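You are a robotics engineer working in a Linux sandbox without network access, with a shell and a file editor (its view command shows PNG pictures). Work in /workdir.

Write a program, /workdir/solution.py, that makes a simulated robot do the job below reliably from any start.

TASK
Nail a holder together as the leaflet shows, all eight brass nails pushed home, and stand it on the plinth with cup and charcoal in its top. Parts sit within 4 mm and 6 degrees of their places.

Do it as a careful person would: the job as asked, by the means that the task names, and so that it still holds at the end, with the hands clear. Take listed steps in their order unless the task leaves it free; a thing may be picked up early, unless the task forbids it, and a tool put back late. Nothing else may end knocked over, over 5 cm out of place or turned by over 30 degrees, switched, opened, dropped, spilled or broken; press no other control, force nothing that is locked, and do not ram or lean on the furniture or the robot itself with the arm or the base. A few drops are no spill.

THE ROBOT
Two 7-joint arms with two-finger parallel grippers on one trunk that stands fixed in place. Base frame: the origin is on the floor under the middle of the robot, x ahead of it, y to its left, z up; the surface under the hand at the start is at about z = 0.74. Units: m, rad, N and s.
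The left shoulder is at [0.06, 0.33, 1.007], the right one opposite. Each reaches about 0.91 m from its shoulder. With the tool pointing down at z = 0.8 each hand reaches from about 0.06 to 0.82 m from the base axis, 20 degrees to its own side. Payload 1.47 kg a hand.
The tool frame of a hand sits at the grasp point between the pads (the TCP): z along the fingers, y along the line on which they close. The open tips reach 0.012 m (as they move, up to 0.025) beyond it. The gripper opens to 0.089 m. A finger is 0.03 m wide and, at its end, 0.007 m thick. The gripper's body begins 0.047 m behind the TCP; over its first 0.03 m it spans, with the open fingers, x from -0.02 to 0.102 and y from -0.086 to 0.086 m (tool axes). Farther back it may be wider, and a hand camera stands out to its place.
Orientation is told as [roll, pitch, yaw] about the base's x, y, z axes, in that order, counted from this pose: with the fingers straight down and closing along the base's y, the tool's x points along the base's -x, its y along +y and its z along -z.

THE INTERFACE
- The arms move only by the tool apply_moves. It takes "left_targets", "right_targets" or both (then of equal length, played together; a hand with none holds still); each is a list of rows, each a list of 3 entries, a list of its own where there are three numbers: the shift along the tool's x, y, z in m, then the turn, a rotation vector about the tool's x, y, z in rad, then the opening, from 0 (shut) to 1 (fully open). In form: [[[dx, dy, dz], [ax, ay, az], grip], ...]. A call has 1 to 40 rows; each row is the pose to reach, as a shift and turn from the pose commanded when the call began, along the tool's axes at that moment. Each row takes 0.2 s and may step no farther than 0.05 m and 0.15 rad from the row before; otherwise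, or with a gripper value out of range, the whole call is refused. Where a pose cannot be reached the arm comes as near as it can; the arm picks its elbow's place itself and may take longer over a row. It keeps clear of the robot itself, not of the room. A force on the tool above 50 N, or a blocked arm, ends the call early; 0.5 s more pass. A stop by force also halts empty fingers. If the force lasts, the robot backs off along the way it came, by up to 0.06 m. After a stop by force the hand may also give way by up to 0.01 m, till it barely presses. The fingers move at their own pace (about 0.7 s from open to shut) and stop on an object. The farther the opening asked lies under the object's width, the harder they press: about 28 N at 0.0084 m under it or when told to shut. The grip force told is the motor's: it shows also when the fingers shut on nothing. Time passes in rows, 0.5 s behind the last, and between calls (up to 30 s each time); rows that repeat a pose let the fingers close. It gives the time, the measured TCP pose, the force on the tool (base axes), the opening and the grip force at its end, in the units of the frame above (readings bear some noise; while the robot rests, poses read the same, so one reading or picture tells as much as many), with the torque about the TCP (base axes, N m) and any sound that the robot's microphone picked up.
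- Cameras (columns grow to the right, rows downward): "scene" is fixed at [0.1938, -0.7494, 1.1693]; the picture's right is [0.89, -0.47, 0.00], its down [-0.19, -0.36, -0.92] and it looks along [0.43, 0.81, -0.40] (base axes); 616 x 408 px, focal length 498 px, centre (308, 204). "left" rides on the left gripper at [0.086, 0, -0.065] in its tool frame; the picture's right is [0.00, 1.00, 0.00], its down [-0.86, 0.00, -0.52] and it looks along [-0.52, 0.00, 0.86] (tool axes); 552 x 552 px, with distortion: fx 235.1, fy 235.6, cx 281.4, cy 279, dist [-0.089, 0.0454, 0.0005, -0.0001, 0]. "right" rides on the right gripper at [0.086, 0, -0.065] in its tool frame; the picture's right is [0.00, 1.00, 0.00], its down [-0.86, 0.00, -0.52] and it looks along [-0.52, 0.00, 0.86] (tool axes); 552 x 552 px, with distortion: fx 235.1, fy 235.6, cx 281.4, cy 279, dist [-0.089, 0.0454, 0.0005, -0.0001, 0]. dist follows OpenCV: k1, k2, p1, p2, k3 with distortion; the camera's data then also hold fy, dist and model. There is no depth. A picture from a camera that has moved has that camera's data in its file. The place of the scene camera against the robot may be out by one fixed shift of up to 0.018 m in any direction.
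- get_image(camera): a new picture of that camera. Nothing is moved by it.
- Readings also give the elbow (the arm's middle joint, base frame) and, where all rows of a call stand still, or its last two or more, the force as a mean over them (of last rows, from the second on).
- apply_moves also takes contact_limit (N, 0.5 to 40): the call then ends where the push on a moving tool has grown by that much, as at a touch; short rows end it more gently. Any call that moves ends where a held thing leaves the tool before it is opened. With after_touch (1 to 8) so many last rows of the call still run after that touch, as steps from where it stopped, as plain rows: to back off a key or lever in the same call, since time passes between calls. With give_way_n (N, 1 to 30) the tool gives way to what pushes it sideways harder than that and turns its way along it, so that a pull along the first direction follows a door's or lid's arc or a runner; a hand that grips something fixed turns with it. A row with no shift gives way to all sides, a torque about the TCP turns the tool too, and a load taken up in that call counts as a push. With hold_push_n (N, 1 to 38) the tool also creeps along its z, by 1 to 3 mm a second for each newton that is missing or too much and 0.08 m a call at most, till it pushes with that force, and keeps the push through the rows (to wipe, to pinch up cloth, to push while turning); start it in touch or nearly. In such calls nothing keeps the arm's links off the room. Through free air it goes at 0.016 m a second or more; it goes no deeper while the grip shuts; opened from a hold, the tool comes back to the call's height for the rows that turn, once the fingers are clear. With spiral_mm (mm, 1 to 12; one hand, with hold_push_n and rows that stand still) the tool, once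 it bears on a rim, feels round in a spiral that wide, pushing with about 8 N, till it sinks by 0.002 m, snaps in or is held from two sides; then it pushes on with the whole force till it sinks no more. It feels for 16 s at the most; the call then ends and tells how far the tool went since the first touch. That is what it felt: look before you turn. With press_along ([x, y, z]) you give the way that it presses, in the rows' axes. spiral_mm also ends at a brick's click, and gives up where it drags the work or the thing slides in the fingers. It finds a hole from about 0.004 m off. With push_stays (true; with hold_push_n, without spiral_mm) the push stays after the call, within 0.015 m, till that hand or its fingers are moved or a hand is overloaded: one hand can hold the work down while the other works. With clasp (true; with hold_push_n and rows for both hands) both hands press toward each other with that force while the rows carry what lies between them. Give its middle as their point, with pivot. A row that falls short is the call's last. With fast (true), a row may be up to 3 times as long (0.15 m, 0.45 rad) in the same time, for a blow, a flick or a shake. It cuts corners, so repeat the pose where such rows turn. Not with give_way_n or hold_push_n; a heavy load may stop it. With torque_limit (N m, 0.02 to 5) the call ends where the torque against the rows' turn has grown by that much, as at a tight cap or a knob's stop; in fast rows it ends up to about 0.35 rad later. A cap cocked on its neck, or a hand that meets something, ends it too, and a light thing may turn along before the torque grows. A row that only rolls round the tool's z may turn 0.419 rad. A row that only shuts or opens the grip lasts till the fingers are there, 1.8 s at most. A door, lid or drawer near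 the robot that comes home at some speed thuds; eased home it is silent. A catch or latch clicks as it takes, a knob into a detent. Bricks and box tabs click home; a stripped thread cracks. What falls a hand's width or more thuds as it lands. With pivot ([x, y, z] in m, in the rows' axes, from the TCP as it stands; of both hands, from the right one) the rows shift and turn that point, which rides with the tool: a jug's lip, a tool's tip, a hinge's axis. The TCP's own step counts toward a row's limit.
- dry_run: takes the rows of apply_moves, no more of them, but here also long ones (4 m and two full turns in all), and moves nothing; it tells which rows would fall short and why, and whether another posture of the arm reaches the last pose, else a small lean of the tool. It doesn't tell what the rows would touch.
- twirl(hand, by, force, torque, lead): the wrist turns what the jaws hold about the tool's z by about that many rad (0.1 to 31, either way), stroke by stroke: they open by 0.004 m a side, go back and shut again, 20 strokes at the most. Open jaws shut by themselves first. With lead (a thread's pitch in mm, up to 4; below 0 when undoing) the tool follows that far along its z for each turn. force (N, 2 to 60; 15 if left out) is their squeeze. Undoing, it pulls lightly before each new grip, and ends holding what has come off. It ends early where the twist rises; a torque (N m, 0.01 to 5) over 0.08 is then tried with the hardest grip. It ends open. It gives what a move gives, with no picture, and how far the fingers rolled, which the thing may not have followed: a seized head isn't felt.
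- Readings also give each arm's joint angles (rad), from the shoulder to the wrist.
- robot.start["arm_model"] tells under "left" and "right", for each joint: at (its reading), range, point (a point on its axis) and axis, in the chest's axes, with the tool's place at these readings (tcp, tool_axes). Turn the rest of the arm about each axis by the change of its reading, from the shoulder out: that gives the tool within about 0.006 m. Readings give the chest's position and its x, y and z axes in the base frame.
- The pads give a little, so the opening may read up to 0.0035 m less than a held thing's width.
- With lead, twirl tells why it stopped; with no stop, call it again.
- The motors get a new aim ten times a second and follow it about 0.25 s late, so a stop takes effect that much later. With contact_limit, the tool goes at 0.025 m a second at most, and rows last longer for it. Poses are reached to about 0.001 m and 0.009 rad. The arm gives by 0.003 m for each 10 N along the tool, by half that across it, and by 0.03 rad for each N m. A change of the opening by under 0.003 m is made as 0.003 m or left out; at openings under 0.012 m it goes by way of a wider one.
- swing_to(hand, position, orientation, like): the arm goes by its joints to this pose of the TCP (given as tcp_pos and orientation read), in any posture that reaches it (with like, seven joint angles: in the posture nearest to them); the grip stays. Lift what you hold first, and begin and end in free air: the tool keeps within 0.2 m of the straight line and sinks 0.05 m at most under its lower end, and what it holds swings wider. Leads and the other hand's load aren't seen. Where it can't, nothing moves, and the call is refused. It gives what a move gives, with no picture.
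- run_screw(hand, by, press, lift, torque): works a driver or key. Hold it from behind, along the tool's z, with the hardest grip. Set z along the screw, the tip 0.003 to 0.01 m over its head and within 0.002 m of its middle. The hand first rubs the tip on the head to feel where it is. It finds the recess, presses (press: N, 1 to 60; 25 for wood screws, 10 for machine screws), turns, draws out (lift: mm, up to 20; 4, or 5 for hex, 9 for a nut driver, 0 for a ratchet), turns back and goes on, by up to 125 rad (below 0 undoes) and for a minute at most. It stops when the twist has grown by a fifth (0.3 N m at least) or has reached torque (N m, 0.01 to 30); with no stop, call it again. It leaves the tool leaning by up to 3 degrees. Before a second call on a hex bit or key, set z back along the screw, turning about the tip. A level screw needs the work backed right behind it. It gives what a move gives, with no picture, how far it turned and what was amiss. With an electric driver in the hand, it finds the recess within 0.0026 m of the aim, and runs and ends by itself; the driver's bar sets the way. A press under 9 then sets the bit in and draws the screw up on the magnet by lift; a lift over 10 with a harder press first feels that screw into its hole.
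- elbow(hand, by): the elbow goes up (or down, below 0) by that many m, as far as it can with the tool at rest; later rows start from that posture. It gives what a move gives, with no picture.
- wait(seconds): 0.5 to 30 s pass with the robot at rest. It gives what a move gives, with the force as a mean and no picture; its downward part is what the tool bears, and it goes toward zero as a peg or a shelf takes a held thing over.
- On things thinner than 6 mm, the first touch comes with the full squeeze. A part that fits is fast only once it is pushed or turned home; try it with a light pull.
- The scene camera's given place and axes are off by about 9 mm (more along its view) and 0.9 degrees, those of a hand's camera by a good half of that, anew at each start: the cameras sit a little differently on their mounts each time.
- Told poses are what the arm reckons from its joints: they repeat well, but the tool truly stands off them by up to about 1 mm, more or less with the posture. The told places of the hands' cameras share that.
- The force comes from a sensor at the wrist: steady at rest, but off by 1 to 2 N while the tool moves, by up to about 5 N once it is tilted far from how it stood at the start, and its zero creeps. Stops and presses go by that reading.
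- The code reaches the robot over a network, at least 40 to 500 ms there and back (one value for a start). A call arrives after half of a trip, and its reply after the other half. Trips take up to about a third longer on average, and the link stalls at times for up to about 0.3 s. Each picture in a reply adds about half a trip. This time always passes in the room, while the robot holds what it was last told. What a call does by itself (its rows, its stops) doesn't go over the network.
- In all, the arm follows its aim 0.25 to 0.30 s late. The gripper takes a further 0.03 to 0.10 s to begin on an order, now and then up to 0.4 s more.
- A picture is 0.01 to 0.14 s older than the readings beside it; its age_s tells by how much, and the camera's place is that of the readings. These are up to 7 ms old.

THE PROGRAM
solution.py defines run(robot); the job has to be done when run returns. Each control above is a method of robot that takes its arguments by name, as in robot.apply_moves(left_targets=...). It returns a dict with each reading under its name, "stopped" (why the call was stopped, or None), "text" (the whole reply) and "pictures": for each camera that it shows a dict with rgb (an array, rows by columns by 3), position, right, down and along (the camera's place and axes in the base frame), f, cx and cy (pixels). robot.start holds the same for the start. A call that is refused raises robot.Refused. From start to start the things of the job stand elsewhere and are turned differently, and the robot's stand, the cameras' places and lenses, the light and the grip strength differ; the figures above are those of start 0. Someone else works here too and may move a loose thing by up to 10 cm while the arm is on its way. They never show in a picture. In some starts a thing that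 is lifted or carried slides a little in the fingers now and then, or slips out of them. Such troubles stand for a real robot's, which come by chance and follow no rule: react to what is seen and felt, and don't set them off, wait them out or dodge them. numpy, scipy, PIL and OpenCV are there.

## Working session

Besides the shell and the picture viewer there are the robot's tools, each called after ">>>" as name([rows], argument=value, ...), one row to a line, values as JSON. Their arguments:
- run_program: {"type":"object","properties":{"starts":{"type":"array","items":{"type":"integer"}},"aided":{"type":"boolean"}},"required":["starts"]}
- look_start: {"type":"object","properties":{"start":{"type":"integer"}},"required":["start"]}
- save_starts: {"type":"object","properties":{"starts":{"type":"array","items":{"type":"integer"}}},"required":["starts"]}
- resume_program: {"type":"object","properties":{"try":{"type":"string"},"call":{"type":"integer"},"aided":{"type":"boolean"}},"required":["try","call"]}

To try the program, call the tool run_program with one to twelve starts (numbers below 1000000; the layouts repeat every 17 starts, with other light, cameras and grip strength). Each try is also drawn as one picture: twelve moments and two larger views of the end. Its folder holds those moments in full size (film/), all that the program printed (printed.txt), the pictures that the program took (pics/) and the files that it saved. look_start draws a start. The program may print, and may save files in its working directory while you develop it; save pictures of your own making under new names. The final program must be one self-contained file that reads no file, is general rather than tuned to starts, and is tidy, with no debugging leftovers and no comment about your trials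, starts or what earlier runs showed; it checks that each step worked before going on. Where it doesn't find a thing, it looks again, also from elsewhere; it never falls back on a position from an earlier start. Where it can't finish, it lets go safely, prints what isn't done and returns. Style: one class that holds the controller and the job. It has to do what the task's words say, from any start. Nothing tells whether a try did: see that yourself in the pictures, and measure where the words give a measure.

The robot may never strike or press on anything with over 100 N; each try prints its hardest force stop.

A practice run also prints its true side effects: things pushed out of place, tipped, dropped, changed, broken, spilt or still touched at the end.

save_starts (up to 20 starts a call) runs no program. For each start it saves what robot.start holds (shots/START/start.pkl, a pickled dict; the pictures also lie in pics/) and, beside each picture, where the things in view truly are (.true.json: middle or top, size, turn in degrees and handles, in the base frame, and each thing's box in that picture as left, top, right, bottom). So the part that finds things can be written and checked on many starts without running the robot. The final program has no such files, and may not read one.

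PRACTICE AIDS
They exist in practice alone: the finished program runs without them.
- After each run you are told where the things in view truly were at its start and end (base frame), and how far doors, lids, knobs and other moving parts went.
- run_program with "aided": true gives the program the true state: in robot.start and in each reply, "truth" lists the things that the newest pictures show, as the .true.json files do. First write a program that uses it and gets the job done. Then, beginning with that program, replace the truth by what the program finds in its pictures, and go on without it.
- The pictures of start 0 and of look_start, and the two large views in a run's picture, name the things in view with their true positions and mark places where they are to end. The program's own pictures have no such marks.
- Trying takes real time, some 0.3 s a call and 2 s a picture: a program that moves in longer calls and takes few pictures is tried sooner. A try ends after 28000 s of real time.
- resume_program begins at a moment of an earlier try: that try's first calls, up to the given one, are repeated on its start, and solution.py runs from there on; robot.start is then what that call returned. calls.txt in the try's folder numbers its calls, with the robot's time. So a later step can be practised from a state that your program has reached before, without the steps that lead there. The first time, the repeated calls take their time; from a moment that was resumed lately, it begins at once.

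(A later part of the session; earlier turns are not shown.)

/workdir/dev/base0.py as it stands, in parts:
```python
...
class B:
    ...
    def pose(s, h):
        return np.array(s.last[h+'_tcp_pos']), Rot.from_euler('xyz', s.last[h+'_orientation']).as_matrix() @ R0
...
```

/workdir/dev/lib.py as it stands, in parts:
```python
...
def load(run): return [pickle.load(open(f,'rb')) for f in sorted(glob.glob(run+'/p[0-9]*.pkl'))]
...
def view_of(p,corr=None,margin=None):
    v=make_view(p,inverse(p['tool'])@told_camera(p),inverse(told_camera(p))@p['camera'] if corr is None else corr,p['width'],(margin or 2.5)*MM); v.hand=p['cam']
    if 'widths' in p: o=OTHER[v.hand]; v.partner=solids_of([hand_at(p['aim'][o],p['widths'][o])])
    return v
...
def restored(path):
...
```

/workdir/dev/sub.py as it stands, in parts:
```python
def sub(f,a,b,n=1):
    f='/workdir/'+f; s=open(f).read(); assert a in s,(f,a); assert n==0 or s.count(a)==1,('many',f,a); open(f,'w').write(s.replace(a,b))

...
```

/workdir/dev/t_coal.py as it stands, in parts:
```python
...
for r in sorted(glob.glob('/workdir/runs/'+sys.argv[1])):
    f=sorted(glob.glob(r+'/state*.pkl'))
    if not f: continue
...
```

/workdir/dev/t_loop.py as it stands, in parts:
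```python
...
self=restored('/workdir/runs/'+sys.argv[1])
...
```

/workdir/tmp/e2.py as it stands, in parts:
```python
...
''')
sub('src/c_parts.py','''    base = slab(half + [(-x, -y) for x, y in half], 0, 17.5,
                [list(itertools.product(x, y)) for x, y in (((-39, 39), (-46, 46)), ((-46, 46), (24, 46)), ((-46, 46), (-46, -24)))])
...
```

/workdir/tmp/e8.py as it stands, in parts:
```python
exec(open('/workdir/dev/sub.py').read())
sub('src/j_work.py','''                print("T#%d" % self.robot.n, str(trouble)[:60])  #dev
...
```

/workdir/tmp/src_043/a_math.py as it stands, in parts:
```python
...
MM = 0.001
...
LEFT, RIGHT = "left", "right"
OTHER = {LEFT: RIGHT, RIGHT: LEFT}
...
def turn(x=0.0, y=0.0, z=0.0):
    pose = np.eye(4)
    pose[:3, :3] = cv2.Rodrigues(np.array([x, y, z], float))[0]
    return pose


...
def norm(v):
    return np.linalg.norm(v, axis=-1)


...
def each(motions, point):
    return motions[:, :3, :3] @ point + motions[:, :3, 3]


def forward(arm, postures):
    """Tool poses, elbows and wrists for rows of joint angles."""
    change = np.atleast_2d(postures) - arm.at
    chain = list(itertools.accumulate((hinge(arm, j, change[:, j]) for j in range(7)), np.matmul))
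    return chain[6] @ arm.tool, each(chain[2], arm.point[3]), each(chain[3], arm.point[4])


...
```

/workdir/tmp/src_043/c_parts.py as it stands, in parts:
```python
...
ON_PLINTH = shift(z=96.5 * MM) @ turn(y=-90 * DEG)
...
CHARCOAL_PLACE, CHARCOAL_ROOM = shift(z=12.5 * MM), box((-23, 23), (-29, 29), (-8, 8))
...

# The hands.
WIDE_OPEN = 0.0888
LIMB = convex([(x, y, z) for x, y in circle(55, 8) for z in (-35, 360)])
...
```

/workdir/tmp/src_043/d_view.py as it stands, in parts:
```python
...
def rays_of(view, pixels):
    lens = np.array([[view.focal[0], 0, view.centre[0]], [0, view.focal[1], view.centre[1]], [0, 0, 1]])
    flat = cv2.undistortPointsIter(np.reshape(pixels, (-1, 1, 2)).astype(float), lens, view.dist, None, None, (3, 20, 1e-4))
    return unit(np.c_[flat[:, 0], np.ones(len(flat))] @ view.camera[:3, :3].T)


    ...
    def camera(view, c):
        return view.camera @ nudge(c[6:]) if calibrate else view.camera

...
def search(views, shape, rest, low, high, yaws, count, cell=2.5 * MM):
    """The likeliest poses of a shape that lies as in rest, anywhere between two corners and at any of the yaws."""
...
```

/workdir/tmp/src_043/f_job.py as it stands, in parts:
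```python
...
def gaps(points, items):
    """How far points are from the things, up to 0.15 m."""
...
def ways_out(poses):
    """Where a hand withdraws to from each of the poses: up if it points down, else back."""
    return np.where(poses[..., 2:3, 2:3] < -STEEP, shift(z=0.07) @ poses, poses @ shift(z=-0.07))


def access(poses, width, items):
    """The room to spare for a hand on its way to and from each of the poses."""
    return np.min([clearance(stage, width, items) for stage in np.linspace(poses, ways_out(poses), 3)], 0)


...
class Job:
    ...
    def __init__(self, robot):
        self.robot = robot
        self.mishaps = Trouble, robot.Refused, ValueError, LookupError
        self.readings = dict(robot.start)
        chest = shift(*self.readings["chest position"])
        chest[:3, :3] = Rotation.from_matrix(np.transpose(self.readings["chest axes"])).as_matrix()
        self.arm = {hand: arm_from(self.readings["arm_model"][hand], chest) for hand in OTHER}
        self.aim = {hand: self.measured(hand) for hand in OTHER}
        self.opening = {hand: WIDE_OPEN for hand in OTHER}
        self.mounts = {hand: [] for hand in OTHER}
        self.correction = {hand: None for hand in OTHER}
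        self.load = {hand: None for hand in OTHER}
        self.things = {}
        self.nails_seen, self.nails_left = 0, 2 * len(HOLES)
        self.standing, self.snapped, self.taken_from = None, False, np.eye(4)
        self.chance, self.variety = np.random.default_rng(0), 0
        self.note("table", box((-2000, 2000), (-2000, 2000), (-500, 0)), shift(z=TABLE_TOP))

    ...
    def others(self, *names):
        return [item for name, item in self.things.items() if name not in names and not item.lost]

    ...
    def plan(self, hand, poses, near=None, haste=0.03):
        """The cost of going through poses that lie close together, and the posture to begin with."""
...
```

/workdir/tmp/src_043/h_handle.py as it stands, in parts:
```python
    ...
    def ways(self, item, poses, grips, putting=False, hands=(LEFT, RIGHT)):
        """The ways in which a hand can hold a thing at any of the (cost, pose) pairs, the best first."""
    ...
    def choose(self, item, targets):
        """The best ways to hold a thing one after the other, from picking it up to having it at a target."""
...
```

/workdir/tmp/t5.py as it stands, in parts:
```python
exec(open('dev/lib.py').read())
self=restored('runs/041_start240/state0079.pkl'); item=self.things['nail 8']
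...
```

View /workdir/tmp/m.png

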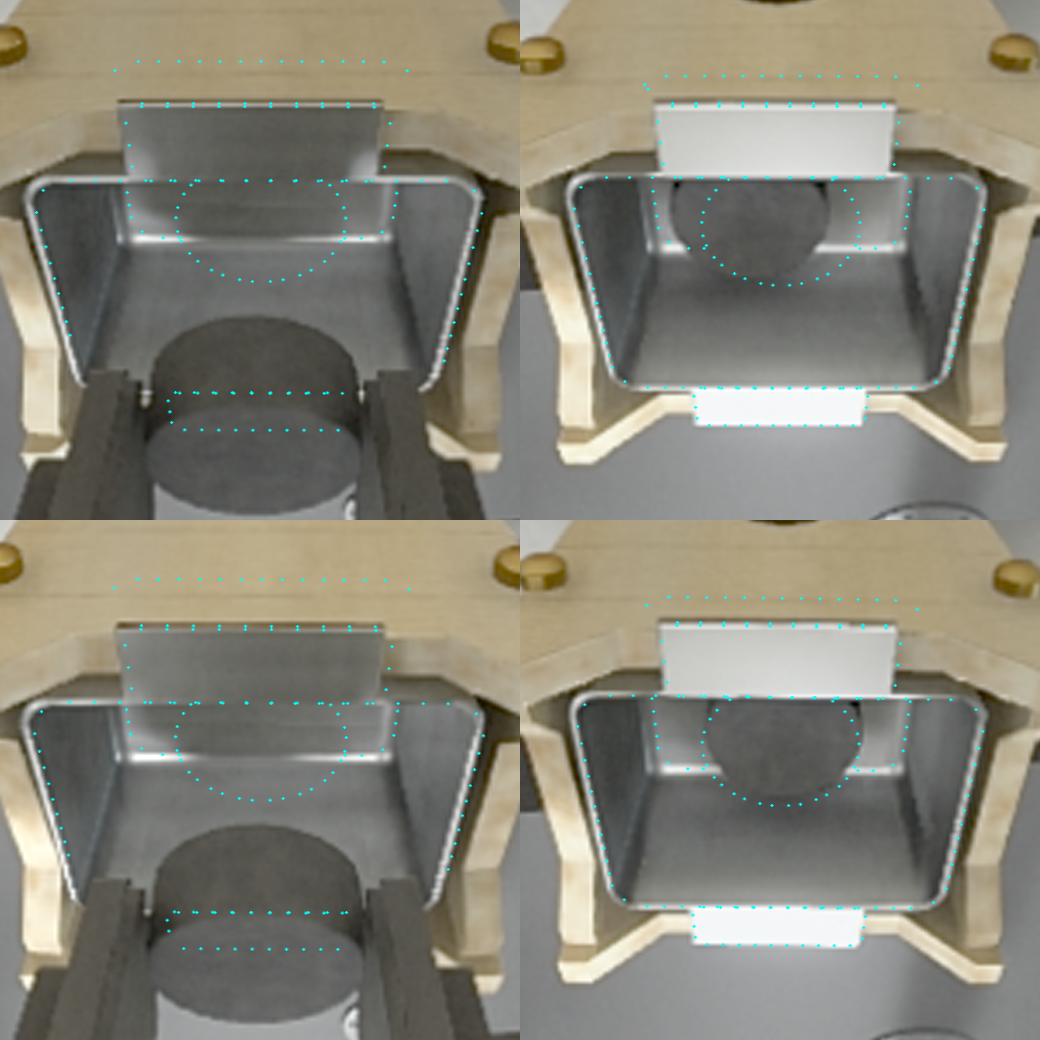

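```bash
cd /workdir && for r in runs/03[68]_* runs/04[13]_*; do n=$(grep -c "robot's body" $r/log.txt); m=$(grep -c "refused 0" $r/log.txt); k=$(grep -c "refused 3" $r/log.txt); s=${r##*start}; [ $((n+m)) -gt 0 ] && echo "$(basename $r) L$((s%17)) body=$n ref0=$m ref3=$k"; done; for r in runs/036_start208 runs/041_start242; do grep -A14 "STEP stand the holder" $r/log.txt | grep -v "  \. " | cut -c1-150 | head -3;  grep -B8 "sits holder" $r/log.txt | grep move | tail -2 | cut -c1-120; done; grep -h "refused" runs/0*/log.txt | cut -d' ' -f3,4 | sort | uniq -c | sort -rn | head; grep -rh -i "trunk\|pole\|body" runs/0[012]*/printed.txt | cut -c1-200 | sort | uniq -c | sort -rn | head -5
```

```text
036_start208 L4 body=0 ref0=3 ref3=2
036_start211 L7 body=0 ref0=1 ref3=3
038_start228 L7 body=0 ref0=1 ref3=3
041_start242 L4 body=0 ref0=3 ref3=3
043_start259 L4 body=10 ref0=14 ref3=4
#613 1094s === STEP stand the holder on the plinth
#613 1094s fetch holder right 0.0 g1 right 0.5 g1
#618 1107s refit holder 0.7582 <[483.3 -54.7 801] [-0.1 0 0.2]> by [-0.4151 0.4461 0.0792] [0.0049 0.0115 -0.135]
#635 1140s   . move r <[282 40.2 810.1] [153.8 90 -34.6]> e [-0.1 0.3 0] F [-0.4 0.2 0.2] w 88.7 0
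#636 1142s   . move r <[232.7 46.5 810.5] [146.6 90 -41.8]> e [0.1 -0.4 0.5] F [-0.2 0.4 -0.2] w 88.7 0
#1810 3432s === STEP stand the holder on the plinth
#1810 3432s fetch holder right 0.0 g1 right 0.4 g1
#1814 3441s refit holder 0.7754 <[482.6 -54.6 801.6] [0.2 0.2 0.3]> by [-1.1155 -0.2455 -0.0132] [-0.0591 -0.075 0.2336]
#1832 3474s   . move r <[280.7 40.9 810.1] [46.3 89.9 -142.6]> e [0.4 0 0] F [-3.3 -0.4 0.4] w 88.8 0
#1833 3477s   . move r <[231 47.9 810.4] [32 89.9 -156.9]> e [0.2 -0.5 0.2] F [-3.5 -0.7 0.6] w 88.8 0.1
    179 refused it
    158 refused 3
     45 refused 0
     44 refused 2
     31 refused 1
```

```bash
cd /workdir && cat > dev/t_pole.py <<'E'
exec(open('dev/lib.py').read())
import re
P=load('runs/043_start259')[-1]; v=view_of(P)
for px in [(318.5,343.5),(300.5,343),(338,343)]:
    r=rays_of(v,np.array([px],float))[0]; o=v.camera[:3,3]
    print((o+r*(0.745-o[2])/r[2]).round(3))
S=restored('runs/043_start259/state0620.pkl')
print('shoulders',[S.arm[h].point[0].round(3) for h in OTHER], S.readings['chest position'])
def show(q,tag,hand=RIGHT,S=S):
    t,e,w=forward(S.arm[hand],np.array(q,float)); print(tag,'tcp',t[0][:3,3].round(3),'elbow',e[0].round(3),'wrist',w[0].round(3),'back',each(t,(0,0,-0.22))[0].round(3))
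for q in ([1,.7,1,2.2,-1.4,2.2,3],[.8,.8,1.2,2.2,-1.4,2.4,3],[.7,1,1.3,2.2,-1.5,2.6,3],[1.756,0.646,0.087,2.149,-1.216,1.752,2.834]): show(q,'body')
for r in ('036_start208','036_start211','038_start228','041_start242','043_start259'):
    s=restored(sorted(glob.glob('runs/'+r+'/state*.pkl'))[1])
    L=open('runs/'+r+'/log.txt').read().splitlines()
    for i,l in enumerate(L):
        if 'refused 0' in l:
            q=[float(x) for x in l[l.rindex('[')+1:-1].split()]
            hand=LEFT if ' move l' in L[i+1] else RIGHT
            show(q,r[-3:]+l[:5]+hand[0],hand,s)
    print(s.readings['chest position'],[s.arm[h].point[0].round(3) for h in OTHER])
E
python3 dev/t_pole.py
```

```text
[-0.084  0.001  0.745]
[-0.075  0.042  0.745]
[-0.089 -0.044  0.745]
shoulders [array([0.06 , 0.33 , 1.007]), array([ 0.06 , -0.33 ,  1.007])] [-0.0001, -0.0001, 1.0073]
body tcp [0.175 0.049 0.908] elbow [ 0.137 -0.129  1.213] wrist [-0.068  0.055  0.994] back [-0.043  0.076  0.921]
body tcp [0.195 0.025 0.936] elbow [ 0.181 -0.136  1.198] wrist [-0.048  0.061  1.017] back [-0.019  0.077  0.943]
body tcp [0.211 0.017 0.932] elbow [ 0.222 -0.127  1.154] wrist [-0.032  0.065  1.006] back [-0.001  0.076  0.932]
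body tcp [0.201 0.052 0.843] elbow [ 0.015 -0.116  1.21 ] wrist [-0.047  0.063  0.914] back [-0.017  0.082  0.842]
208#626 r tcp [0.294 0.022 0.86 ] elbow [-0.056 -0.151  1.214] wrist [0.062 0.066 0.964] back [0.092 0.101 0.898]
208#627 r tcp [0.289 0.028 0.854] elbow [-0.08  -0.15   1.199] wrist [0.047 0.051 0.94 ] back [0.077 0.084 0.873]
208#628 r tcp [0.283 0.04  0.865] elbow [-0.125 -0.165  1.172] wrist [0.033 0.036 0.93 ] back [0.065 0.071 0.865]
[0.0, -0.0001, 1.0069] [array([0.06 , 0.33 , 1.007]), array([ 0.06 , -0.33 ,  1.007])]
211#471 r tcp [ 0.272 -0.196  0.806] elbow [-0.136 -0.132  1.111] wrist [ 0.21  -0.157  1.054] back [ 0.282 -0.18   1.026]
[-0.0001, -0.0001, 1.0069] [array([0.06 , 0.33 , 1.007]), array([ 0.06 , -0.33 ,  1.007])]
228#627 r tcp [ 0.271 -0.196  0.806] elbow [-0.138 -0.126  1.095] wrist [ 0.209 -0.156  1.054] back [ 0.281 -0.18   1.026]
[-0.0, 0.0, 1.0071] [array([0.06 , 0.33 , 1.007]), array([ 0.06 , -0.33 ,  1.007])]
242#1823r tcp [0.283 0.024 0.867] elbow [-0.082 -0.169  1.213] wrist [0.042 0.037 0.958] back [0.07  0.072 0.891]
242#1824r tcp [0.283 0.028 0.858] elbow [-0.086 -0.158  1.202] wrist [0.038 0.039 0.939] back [0.068 0.071 0.871]
242#1825r tcp [0.282 0.04  0.865] elbow [-0.127 -0.165  1.17 ] wrist [0.032 0.038 0.93 ] back [0.064 0.074 0.866]
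[0.0, 0.0001, 1.0071] [array([0.06 , 0.33 , 1.007]), array([ 0.06 , -0.33 ,  1.007])]
259#632 r tcp [0.296 0.022 0.882] elbow [-0.071 -0.168  1.22 ] wrist [0.062 0.057 0.985] back [0.093 0.096 0.922]
259#633 r tcp [0.289 0.03  0.868] elbow [-0.082 -0.16   1.206] wrist [0.046 0.049 0.954] back [0.076 0.084 0.889]
259#634 r tcp [0.282 0.041 0.865] elbow [-0.123 -0.164  1.173] wrist [0.032 0.037 0.93 ] back [0.064 0.072 0.865]
259#645 r tcp [0.199 0.05  0.856] elbow [ 0.016 -0.127  1.22 ] wrist [-0.048  0.062  0.931] back [-0.018  0.083  0.859]
259#646 r tcp [0.198 0.046 0.869] elbow [ 0.017 -0.137  1.23 ] wrist [-0.048  0.061  0.947] back [-0.019  0.083  0.875]
259#647 r tcp [0.197 0.042 0.88 ] elbow [ 0.04  -0.139  1.234] wrist [-0.049  0.059  0.958] back [-0.02   0.08   0.886]
259#648 r tcp [0.194 0.039 0.893] elbow [ 0.019 -0.159  1.247] wrist [-0.049  0.055  0.978] back [-0.021  0.081  0.907]
259#649 r tcp [0.191 0.031 0.894] elbow [ 0.102 -0.131  1.225] wrist [-0.054  0.054  0.971] back [-0.025  0.071  0.897]
259#652 r tcp [0.197 0.03  0.906] elbow [ 0.137 -0.136  1.22 ] wrist [-0.045  0.06   0.992] back [-0.018  0.077  0.918]
259#653 r tcp [0.198 0.021 0.92 ] elbow [ 0.128 -0.149  1.233] wrist [-0.044  0.055  1.004] back [-0.015  0.072  0.93 ]
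259#654 r tcp [0.199 0.011 0.93 ] elbow [ 0.144 -0.15   1.229] wrist [-0.044  0.05   1.01 ] back [-0.015  0.065  0.936]
259#657 r tcp [0.197 0.018 0.922] elbow [ 0.176 -0.137  1.202] wrist [-0.044  0.056  1.008] back [-0.017  0.07   0.933]
259#658 r tcp [0.195 0.014 0.925] elbow [ 0.169 -0.141  1.209] wrist [-0.045  0.053  1.01 ] back [-0.018  0.067  0.936]
259#659 r tcp [0.194 0.013 0.924] elbow [ 0.186 -0.133  1.191] wrist [-0.047  0.054  1.008] back [-0.02   0.065  0.933]
[0.0001, 0.0, 1.0071] [array([0.06 , 0.33 , 1.007]), array([ 0.06 , -0.33 ,  1.007])]
```

```bash
cd /workdir && cat > dev/t_pole2.py <<'E'
exec(open('dev/lib.py').read())
for f in ('runs/043_start259/state0620.pkl',):
    S=restored(f); item=S.things['holder']; base=S.things['plinth']
    T=[(0,base.pose@p) for p in (ON_PLINTH,turn(z=np.pi)@ON_PLINTH)]
    G=item.kind.all_grips; gi=lambda g:[i for i,x in enumerate(G) if x is g][0]
    picks={(w.hand,gi(w.grip)):round(w.cost,2) for w in S.picks(item,item.kind.grips)}
    for w in S.ways(item,T,item.kind.grips,True)[:14]:
        tool=w.pose@w.grip.tool; q=S.plan(w.hand,[ways_out(tool),tool])[1]; t,e,wr=forward(S.arm[w.hand],q)
        print(w.hand,gi(w.grip),round(w.cost,2),'pick',picks.get((w.hand,gi(w.grip))),'z',tool[:3,2].round(2),'elbow',e[0].round(2),'wrist',wr[0].round(2))
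    print([(w.hand,gi(w.grip),round(w.cost,2)) for w in S.choose(item,T)])
E
python3 dev/t_pole2.py; grep -n "def awkwardness" -A16 src/f_job.py
```

```text
left 28 0.03 pick None z [ 0.01  0.08 -1.  ] elbow [0.06 0.32 1.3 ] wrist [0.25 0.04 1.22]
left 43 0.03 pick None z [ 0.01  0.08 -1.  ] elbow [0.06 0.32 1.3 ] wrist [0.25 0.04 1.22]
left 71 0.04 pick None z [-0.06  0.01 -1.  ] elbow [0.07 0.33 1.3 ] wrist [0.3  0.08 1.22]
left 57 0.04 pick None z [-0.06  0.01 -1.  ] elbow [0.07 0.33 1.3 ] wrist [0.3  0.08 1.22]
left 56 0.04 pick None z [-0.06  0.01 -1.  ] elbow [0.06 0.32 1.3 ] wrist [0.3  0.08 1.22]
left 70 0.04 pick None z [-0.06  0.01 -1.  ] elbow [0.06 0.32 1.3 ] wrist [0.3  0.08 1.22]
left 42 0.04 pick None z [ 0.01  0.08 -1.  ] elbow [0.06 0.32 1.3 ] wrist [0.25 0.04 1.22]
left 29 0.04 pick None z [ 0.01  0.08 -1.  ] elbow [0.06 0.32 1.3 ] wrist [0.25 0.04 1.22]
right 57 0.05 pick None z [-0.06  0.01 -1.  ] elbow [ 0.09 -0.29  1.3 ] wrist [ 0.31 -0.03  1.22]
right 71 0.05 pick None z [-0.06  0.01 -1.  ] elbow [ 0.09 -0.29  1.3 ] wrist [ 0.31 -0.03  1.22]
right 42 0.07 pick None z [ 0.01  0.08 -1.  ] elbow [ 0.04 -0.35  1.3 ] wrist [ 0.25 -0.08  1.21]
right 29 0.07 pick None z [ 0.01  0.08 -1.  ] elbow [ 0.04 -0.35  1.3 ] wrist [ 0.25 -0.08  1.21]
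right 43 0.07 pick None z [ 0.01  0.08 -1.  ] elbow [ 0.04 -0.35  1.3 ] wrist [ 0.25 -0.08  1.21]
right 28 0.07 pick None z [ 0.01  0.08 -1.  ] elbow [ 0.04 -0.35  1.3 ] wrist [ 0.25 -0.08  1.21]
[('right', 1, np.float64(0.03)), ('right', 1, np.float64(0.45))]
157:    def awkwardness(self, hand, postures):
158-        """A cost of postures: near joint limits, stretched, twisted, with a low elbow or near something."""
159-        arm = self.arm[hand]
160-        tool, elbow, wrist = forward(arm, postures)
161-        spare = np.minimum(postures - arm.range[:, 0], arm.range[:, 1] - postures)
162-        stretch = norm(wrist - arm.point[0])
163-        room = gaps(np.stack([elbow * part + wrist * (1 - part) for part in (0, 0.4, 1)], 1), self.others()).min(1)
164-        cost = (12 * (np.maximum(0.5 - spare, 0) ** 2).sum(1) + 0.3 * postures[:, 2] ** 2 + 0.25 * postures[:, 4] ** 2
165-                + 40 * np.maximum(stretch - longest(arm) + 0.03, 0) + 60 * np.maximum(0.37 - stretch, 0) ** 2
166-                + 1.5 * np.maximum(-postures[:, 5], 0) + 10 * np.maximum(arm.point[0, 2] + 0.08 - elbow[:, 2], 0))
167-        across = norm((np.stack([wrist, each(tool, (0, 0, -0.22))]) - self.arm[OTHER[hand]].point[0])[..., :2]).min(0)
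168-        possible = ((spare.min(1) > 0.1) & (stretch < longest(arm) - 4 * MM) & (stretch > 0.19)
169-                    & (room > 0.065) & (across > 0.25))
170-        return np.where(possible, cost, np.inf)
171-
172-    def plan(self, hand, poses, near=None, haste=0.03):
173-        """The cost of going through poses that lie close together, and the posture to begin with."""
```

```bash
cd /workdir && cat > dev/t_pole3.py <<'E'
exec(open('dev/lib.py').read())
import re
S=restored('runs/043_start259/state0620.pkl')
for r in sorted(glob.glob('runs/04[13]_*'),key=lambda r:int(r.split('start')[1])%17):
    step=''; out={}
    for l in open(r+'/log.txt'):
        if '=== STEP' in l: step=l.split('STEP')[1].strip()
        m=re.search(r'\. swing (\w) .* q \[([^\]]*)\]',l)
        if m:
            h=LEFT if m[1]=='l' else RIGHT; t,e,w=forward(S.arm[h],np.array(m[2].split(),float))
            d=norm(np.vstack([e,w,(e+w)/2,each(t,(0,0,-0.22))])[:,:2]-(-0.09,0))
            if d.min()<0.2: k=step[:11]+step[-2:]+m[1]+'ewmb'[d.argmin()]; out[k]=min(out.get(k,1),round(float(d.min()),2))
    print(r[-3:],int(r[-3:])%17,out)
E
python3 dev/t_pole3.py
```

```text
255 0 {'find the thgsre': 0.19}
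238 0 {}
239 1 {}
256 1 {}
240 2 {}
274 2 {}
257 2 {'push nail 4 2lm': 0.16}
258 3 {}
241 3 {}
242 4 {'push nail 3 2lm': 0.18, 'push nail 3 2le': 0.2, 'push nail 3 2re': 0.19, 'push nail 4 2le': 0.09, 'stand the hthrw': 0.17, 'stand the hthrm': 0.09, 'hang the cuerrb': 0.1}
259 4 {'stand side  Ale': 0.09, 'push nail 3 1le': 0.19, 'stand the hthrm': 0.11, 'hang the cuerrw': 0.05}
243 5 {'stand side  Ale': 0.16}
244 6 {'stand side  Ale': 0.1, 'push nail 4 2re': 0.11}
245 7 {'stand the hthre': 0.17}
246 8 {'stand the hthle': 0.19}
247 9 {'find the thgsre': 0.16}
248 10 {}
249 11 {}
284 12 {}
267 12 {}
251 13 {}
252 14 {}
253 15 {}
254 16 {}
```

```bash
cd /workdir && python3 - <<'E'
exec(open('/workdir/dev/sub.py').read())
sub('src/f_job.py','''        room = gaps(np.stack([elbow * part + wrist * (1 - part) for part in (0, 0.4, 1)], 1), self.others()).min(1)
''','''        forearm = np.stack([elbow * part + wrist * (1 - part) for part in (0, 0.4, 1)])
        room, to_trunk = gaps(forearm, self.others()).min(0), norm(forearm[..., :2] - TRUNK).min(0)
''')
sub('src/f_job.py','''10 * np.maximum(arm.point[0, 2] + 0.08 - elbow[:, 2], 0))
''','''10 * np.maximum(arm.point[0, 2] + 0.08 - elbow[:, 2], 0)
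                + 35 * np.maximum(0.19 - to_trunk, 0))
''')
sub('src/c_parts.py','''# The hands.
''','''# The robot: where the post of its trunk stands, its hands and limbs, and the cameras on the hands.
TRUNK = -0.09, 0
''')
E
cat > dev/t_pole2.py <<'E'
exec(open('dev/lib.py').read())
import re
for r in sorted(glob.glob('runs/04[13]_*'),key=lambda r:int(r.split('start')[1])%17):
    n=[l for l in open(r+'/log.txt') if 'STEP stand the holder' in l]
    if not n: continue
    L=open(r+'/log.txt').read(); old=re.search(r'fetch holder (.*)',L)[1]
    S=restored(r+'/state%04d.pkl'%int(n[0].split()[0][1:])); item=S.things['holder']; base=S.things['plinth']
    T=[(0,base.pose@p) for p in (ON_PLINTH,turn(z=np.pi)@ON_PLINTH)]
    G=item.kind.all_grips; gi=lambda g:[i for i,x in enumerate(G) if x is g][0]
    C=S.choose(item,T); w=C[-1]; tool=w.pose@w.grip.tool; q=S.plan(w.hand,[ways_out(tool),tool])[1]; t,e,wr=forward(S.arm[w.hand],q)
    print(r[-3:],int(r[-3:])%17,old,'->',[(w.hand,round(float(w.cost),1),gi(w.grip)) for w in C],'elbow',e[0].round(2),'wrist',wr[0].round(2))
E
python3 dev/t_pole2.py
```

```text
255 0 right 0.0 g1 right 2.4 g1 -> [('right', 0.0, 1), ('right', 2.4, 1)] elbow [ 0.17 -0.59  1.1 ] wrist [ 0.32 -0.37  0.87]
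238 0 right 0.0 g1 right 2.6 g1 -> [('right', 0.0, 1), ('right', 2.6, 1)] elbow [ 0.2  -0.58  1.1 ] wrist [ 0.34 -0.35  0.87]
239 1 left 0.0 g1 right 0.0 g43 -> [('left', 0.0, 1), ('right', 0.0, 43)] elbow [ 0.17 -0.27  1.28] wrist [ 0.48 -0.11  1.21]
256 1 left 0.0 g1 right 0.0 g42 -> [('left', 0.0, 1), ('right', 0.0, 42)] elbow [ 0.17 -0.27  1.28] wrist [ 0.48 -0.11  1.21]
274 2 right 1.5 g9 right 1.4 g9 -> [('right', 1.5, 9), ('right', 1.4, 9)] elbow [ 0.28 -0.43  1.18] wrist [ 0.56 -0.38  0.97]
257 2 right 1.6 g9 right 1.4 g9 -> [('right', 1.6, 9), ('right', 1.4, 9)] elbow [ 0.28 -0.43  1.18] wrist [ 0.56 -0.38  0.97]
258 3 right 0.5 g5 right 1.1 g5 -> [('right', 0.5, 5), ('right', 1.1, 5)] elbow [ 0.23 -0.55  1.11] wrist [ 0.5  -0.43  0.92]
241 3 right 0.5 g5 right 1.1 g5 -> [('right', 0.5, 5), ('right', 1.1, 5)] elbow [ 0.23 -0.55  1.11] wrist [ 0.5  -0.43  0.92]
242 4 right 0.0 g1 right 0.4 g1 -> [('left', 0.1, 1), ('left', 3.9, 1)] elbow [-0.23  0.33  1.07] wrist [-0.02  0.13  0.87]
259 4 right 0.0 g1 right 0.5 g1 -> [('left', 0.1, 1), ('left', 3.9, 1)] elbow [-0.23  0.33  1.07] wrist [-0.03  0.13  0.87]
243 5 left 0.0 g0 right 0.0 g56 -> [('left', 0.0, 0), ('right', 0.0, 56)] elbow [ 0.16 -0.29  1.28] wrist [ 0.48 -0.16  1.22]
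244 6 right 1.1 g9 right 2.2 g9 -> [('right', 1.1, 9), ('right', 2.2, 9)] elbow [ 0.03 -0.61  1.11] wrist [ 0.3  -0.46  0.95]
245 7 right 1.1 g9 right 1.7 g9 -> [('right', 1.1, 9), ('right', 1.8, 9)] elbow [ 0.07 -0.1   1.2 ] wrist [ 0.34 -0.14  0.98]
246 8 left 0.5 g5 left 1.0 g5 -> [('left', 0.5, 5), ('left', 1.0, 5)] elbow [0.09 0.07 1.15] wrist [ 0.26 -0.14  0.92]
247 9 right 0.5 g5 right 0.8 g5 -> [('right', 0.5, 5), ('right', 0.8, 5)] elbow [ 0.27 -0.49  1.14] wrist [ 0.55 -0.53  0.92]
248 10 right 1.1 g9 right 1.4 g9 -> [('right', 1.1, 9), ('right', 1.4, 9)] elbow [ 0.23 -0.47  1.21] wrist [ 0.5  -0.52  0.98]
249 11 right 0.5 g5 right 2.1 g5 -> [('right', 0.5, 5), ('right', 2.1, 5)] elbow [ 0.35 -0.4   0.99] wrist [ 0.69 -0.45  0.91]
284 12 left 0.2 g1 left 2.4 g1 -> [('left', 0.2, 1), ('left', 2.4, 1)] elbow [0.22 0.09 1.09] wrist [ 0.4  -0.12  0.87]
267 12 left 0.2 g1 left 2.1 g1 -> [('left', 0.2, 1), ('left', 2.1, 1)] elbow [0.22 0.09 1.09] wrist [ 0.4  -0.12  0.87]
251 13 left 0.0 g1 right 0.0 g29 -> [('left', 0.0, 1), ('right', 0.0, 29)] elbow [ 0.2  -0.23  1.25] wrist [ 0.49 -0.04  1.21]
252 14 right 1.6 g9 right 1.3 g9 -> [('right', 1.6, 9), ('right', 1.3, 9)] elbow [ 0.28 -0.49  1.12] wrist [ 0.59 -0.53  0.97]
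253 15 right 0.0 g1 right 2.7 g1 -> [('right', 0.0, 1), ('right', 2.7, 1)] elbow [ 0.19 -0.59  1.09] wrist [ 0.4  -0.4   0.88]
254 16 right 0.0 g1 right 0.3 g1 -> [('right', 0.0, 1), ('right', 0.3, 1)] elbow [ 0.22 -0.57  1.09] wrist [ 0.46 -0.7   0.87]
```

```bash
cd /workdir && python3 - <<'E'
exec(open('/workdir/dev/sub.py').read())
sub('src/f_job.py','35 * np.maximum(0.19 - to_trunk, 0)','60 * np.maximum(0.19 - to_trunk, 0)')
E
python3 dev/t_pole2.py | awk '$2==4||$2==7||$2==8||$2==12'; python3 dev/build.py final && cp solution.py tmp/final_046.py && diff tmp/final_043.py solution.py; awk 'length>120' solution.py | wc -l
```

```text
242 4 right 0.0 g1 right 0.4 g1 -> [('right', 0.0, 0), ('left', 0.0, 29)] elbow [0.06 0.32 1.3 ] wrist [0.25 0.04 1.22]
259 4 right 0.0 g1 right 0.5 g1 -> [('right', 0.0, 1), ('left', 0.0, 28)] elbow [0.06 0.32 1.3 ] wrist [0.25 0.04 1.22]
245 7 right 1.1 g9 right 1.7 g9 -> [('right', 1.1, 9), ('right', 1.8, 9)] elbow [ 0.07 -0.1   1.2 ] wrist [ 0.34 -0.14  0.98]
246 8 left 0.5 g5 left 1.0 g5 -> [('left', 0.5, 5), ('left', 1.0, 5)] elbow [0.09 0.07 1.15] wrist [ 0.26 -0.14  0.92]
284 12 left 0.2 g1 left 2.4 g1 -> [('left', 0.2, 1), ('left', 2.4, 1)] elbow [0.22 0.09 1.09] wrist [ 0.4  -0.12  0.87]
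267 12 left 0.2 g1 left 2.1 g1 -> [('left', 0.2, 1), ('left', 2.1, 1)] elbow [0.22 0.09 1.09] wrist [ 0.4  -0.12  0.87]
built 2428
unused: []
unknown attrs: []
466c466,467
< # The hands.
---
> # The robot: where the post of its trunk stands, its hands and limbs, and the cameras on the hands.
> TRUNK = -0.09, 0
1157c1158
<                         grips_at(at_mm(z=1) @ DOWN, 33, 44, both_ways(8, 14, 19), release=35.5, rise=13),
---
>                         grips_at(at_mm(z=1) @ DOWN, 33, 44, both_ways(8, 14, 19), release=34.4, rise=5),
1350c1351,1352
<         room = gaps(np.stack([elbow * part + wrist * (1 - part) for part in (0, 0.4, 1)], 1), self.others()).min(1)
---
>         forearm = np.stack([elbow * part + wrist * (1 - part) for part in (0, 0.4, 1)])
>         room, to_trunk = gaps(forearm, self.others()).min(0), norm(forearm[..., :2] - TRUNK).min(0)
1353c1355,1356
<                 + 1.5 * np.maximum(-postures[:, 5], 0) + 10 * np.maximum(arm.point[0, 2] + 0.08 - elbow[:, 2], 0))
---
>                 + 1.5 * np.maximum(-postures[:, 5], 0) + 10 * np.maximum(arm.point[0, 2] + 0.08 - elbow[:, 2], 0)
>                 + 60 * np.maximum(0.19 - to_trunk, 0))
0
```

```bash
cd /workdir && cat > dev/t_coal2.py <<'E'
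exec(open('dev/lib.py').read())
import re
for r in sorted(glob.glob('runs/04[13]_*'),key=lambda r:int(r.split('start')[1])%17):
    n=[l for l in open(r+'/log.txt') if 'STEP lay the charcoal' in l]
    if not n: continue
    L=open(r+'/log.txt').read(); old=re.search(r'fetch charcoal (.*)',L)[1]
    S=restored(r+'/state%04d.pkl'%int(n[0].split()[0][1:])); item=S.things['charcoal']; base=S.things['cup']; S.variety=0
    T=[(0,base.pose@p) for p in (CHARCOAL_PLACE,CHARCOAL_PLACE@turn(z=np.pi))]
    G=item.kind.all_grips; gi=lambda g:[i for i,x in enumerate(G) if x is g][0]
    C=S.choose(item,T)
    print(r[-3:],int(r[-3:])%17,old,'->',C and [(w.hand,round(float(w.cost),1),gi(w.grip)) for w in C])
print([(round(float(access((g.rise@T[0][1]@g.tool)[None],g.release,S.others('charcoal','table'))[0]/MM),1)) for g in item.kind.grips])
E
python3 dev/t_coal2.py
```

```text
255 0 right 0.1 g1 right 2.0 g1 -> [('right', 0.1, 1), ('right', 1.9, 1)]
238 0 right 0.1 g1 right 2.0 g1 -> [('right', 0.1, 1), ('right', 1.9, 1)]
239 1 right 0.1 g1 right 2.0 g1 -> [('right', 0.1, 1), ('right', 1.9, 1)]
256 1 right 0.1 g0 right 2.1 g0 -> [('right', 0.1, 0), ('right', 2.0, 0)]
274 2 right 0.0 g0 right 2.0 g0 -> [('right', 0.0, 0), ('right', 2.0, 0)]
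257 2 right 0.0 g1 right 2.0 g1 -> [('right', 0.0, 1), ('right', 2.0, 1)]
258 3 right 0.0 g1 right 1.9 g1 -> [('right', 0.0, 1), ('right', 1.9, 1)]
241 3 right 0.0 g1 right 2.0 g1 -> [('right', 0.0, 1), ('right', 2.0, 1)]
242 4 right 1.8 g6 right 3.1 g6 -> [('right', 1.8, 6), ('right', 2.7, 6)]
259 4 right 1.7 g6 right 2.7 g6 -> [('right', 1.7, 6), ('right', 2.7, 6)]
243 5 right 0.0 g0 right 1.9 g0 -> [('right', 0.0, 0), ('right', 1.9, 0)]
244 6 right 0.4 g1 right 2.0 g1 -> [('right', 0.4, 1), ('right', 1.9, 1)]
245 7 right 1.5 g1 right 1.9 g1 -> [('right', 1.5, 1), ('right', 1.9, 1)]
246 8 right 0.0 g1 right 2.0 g1 -> [('right', 0.0, 1), ('right', 2.0, 1)]
247 9 right 0.1 g0 right 1.9 g0 -> [('right', 0.1, 0), ('right', 1.9, 0)]
248 10 right 0.0 g0 right 2.0 g0 -> [('right', 0.0, 0), ('right', 1.9, 0)]
249 11 right 0.6 g3 right 2.4 g3 -> [('right', 0.6, 3), ('right', 2.4, 3)]
284 12 right 0.8 g7 right 2.8 g7 -> [('right', 0.8, 7), ('right', 2.7, 7)]
267 12 right 0.8 g7 right 2.7 g7 -> [('right', 0.8, 7), ('right', 2.7, 7)]
251 13 right 0.4 g3 right 2.4 g3 -> [('right', 0.4, 3), ('right', 2.3, 3)]
252 14 right 0.7 g7 right 2.7 g7 -> [('right', 0.7, 7), ('right', 2.7, 7)]
253 15 right 0.0 g1 right 2.0 g1 -> [('right', 0.0, 1), ('right', 1.9, 1)]
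254 16 right 0.0 g1 right 2.0 g1 -> [('right', 0.0, 1), ('right', 2.0, 1)]
[1.6, 1.6, 1.6, 1.6, 1.6, 1.6, 1.6, 1.6, 1.6, 1.6, 1.6, 1.6, 1.6, 1.6]
```

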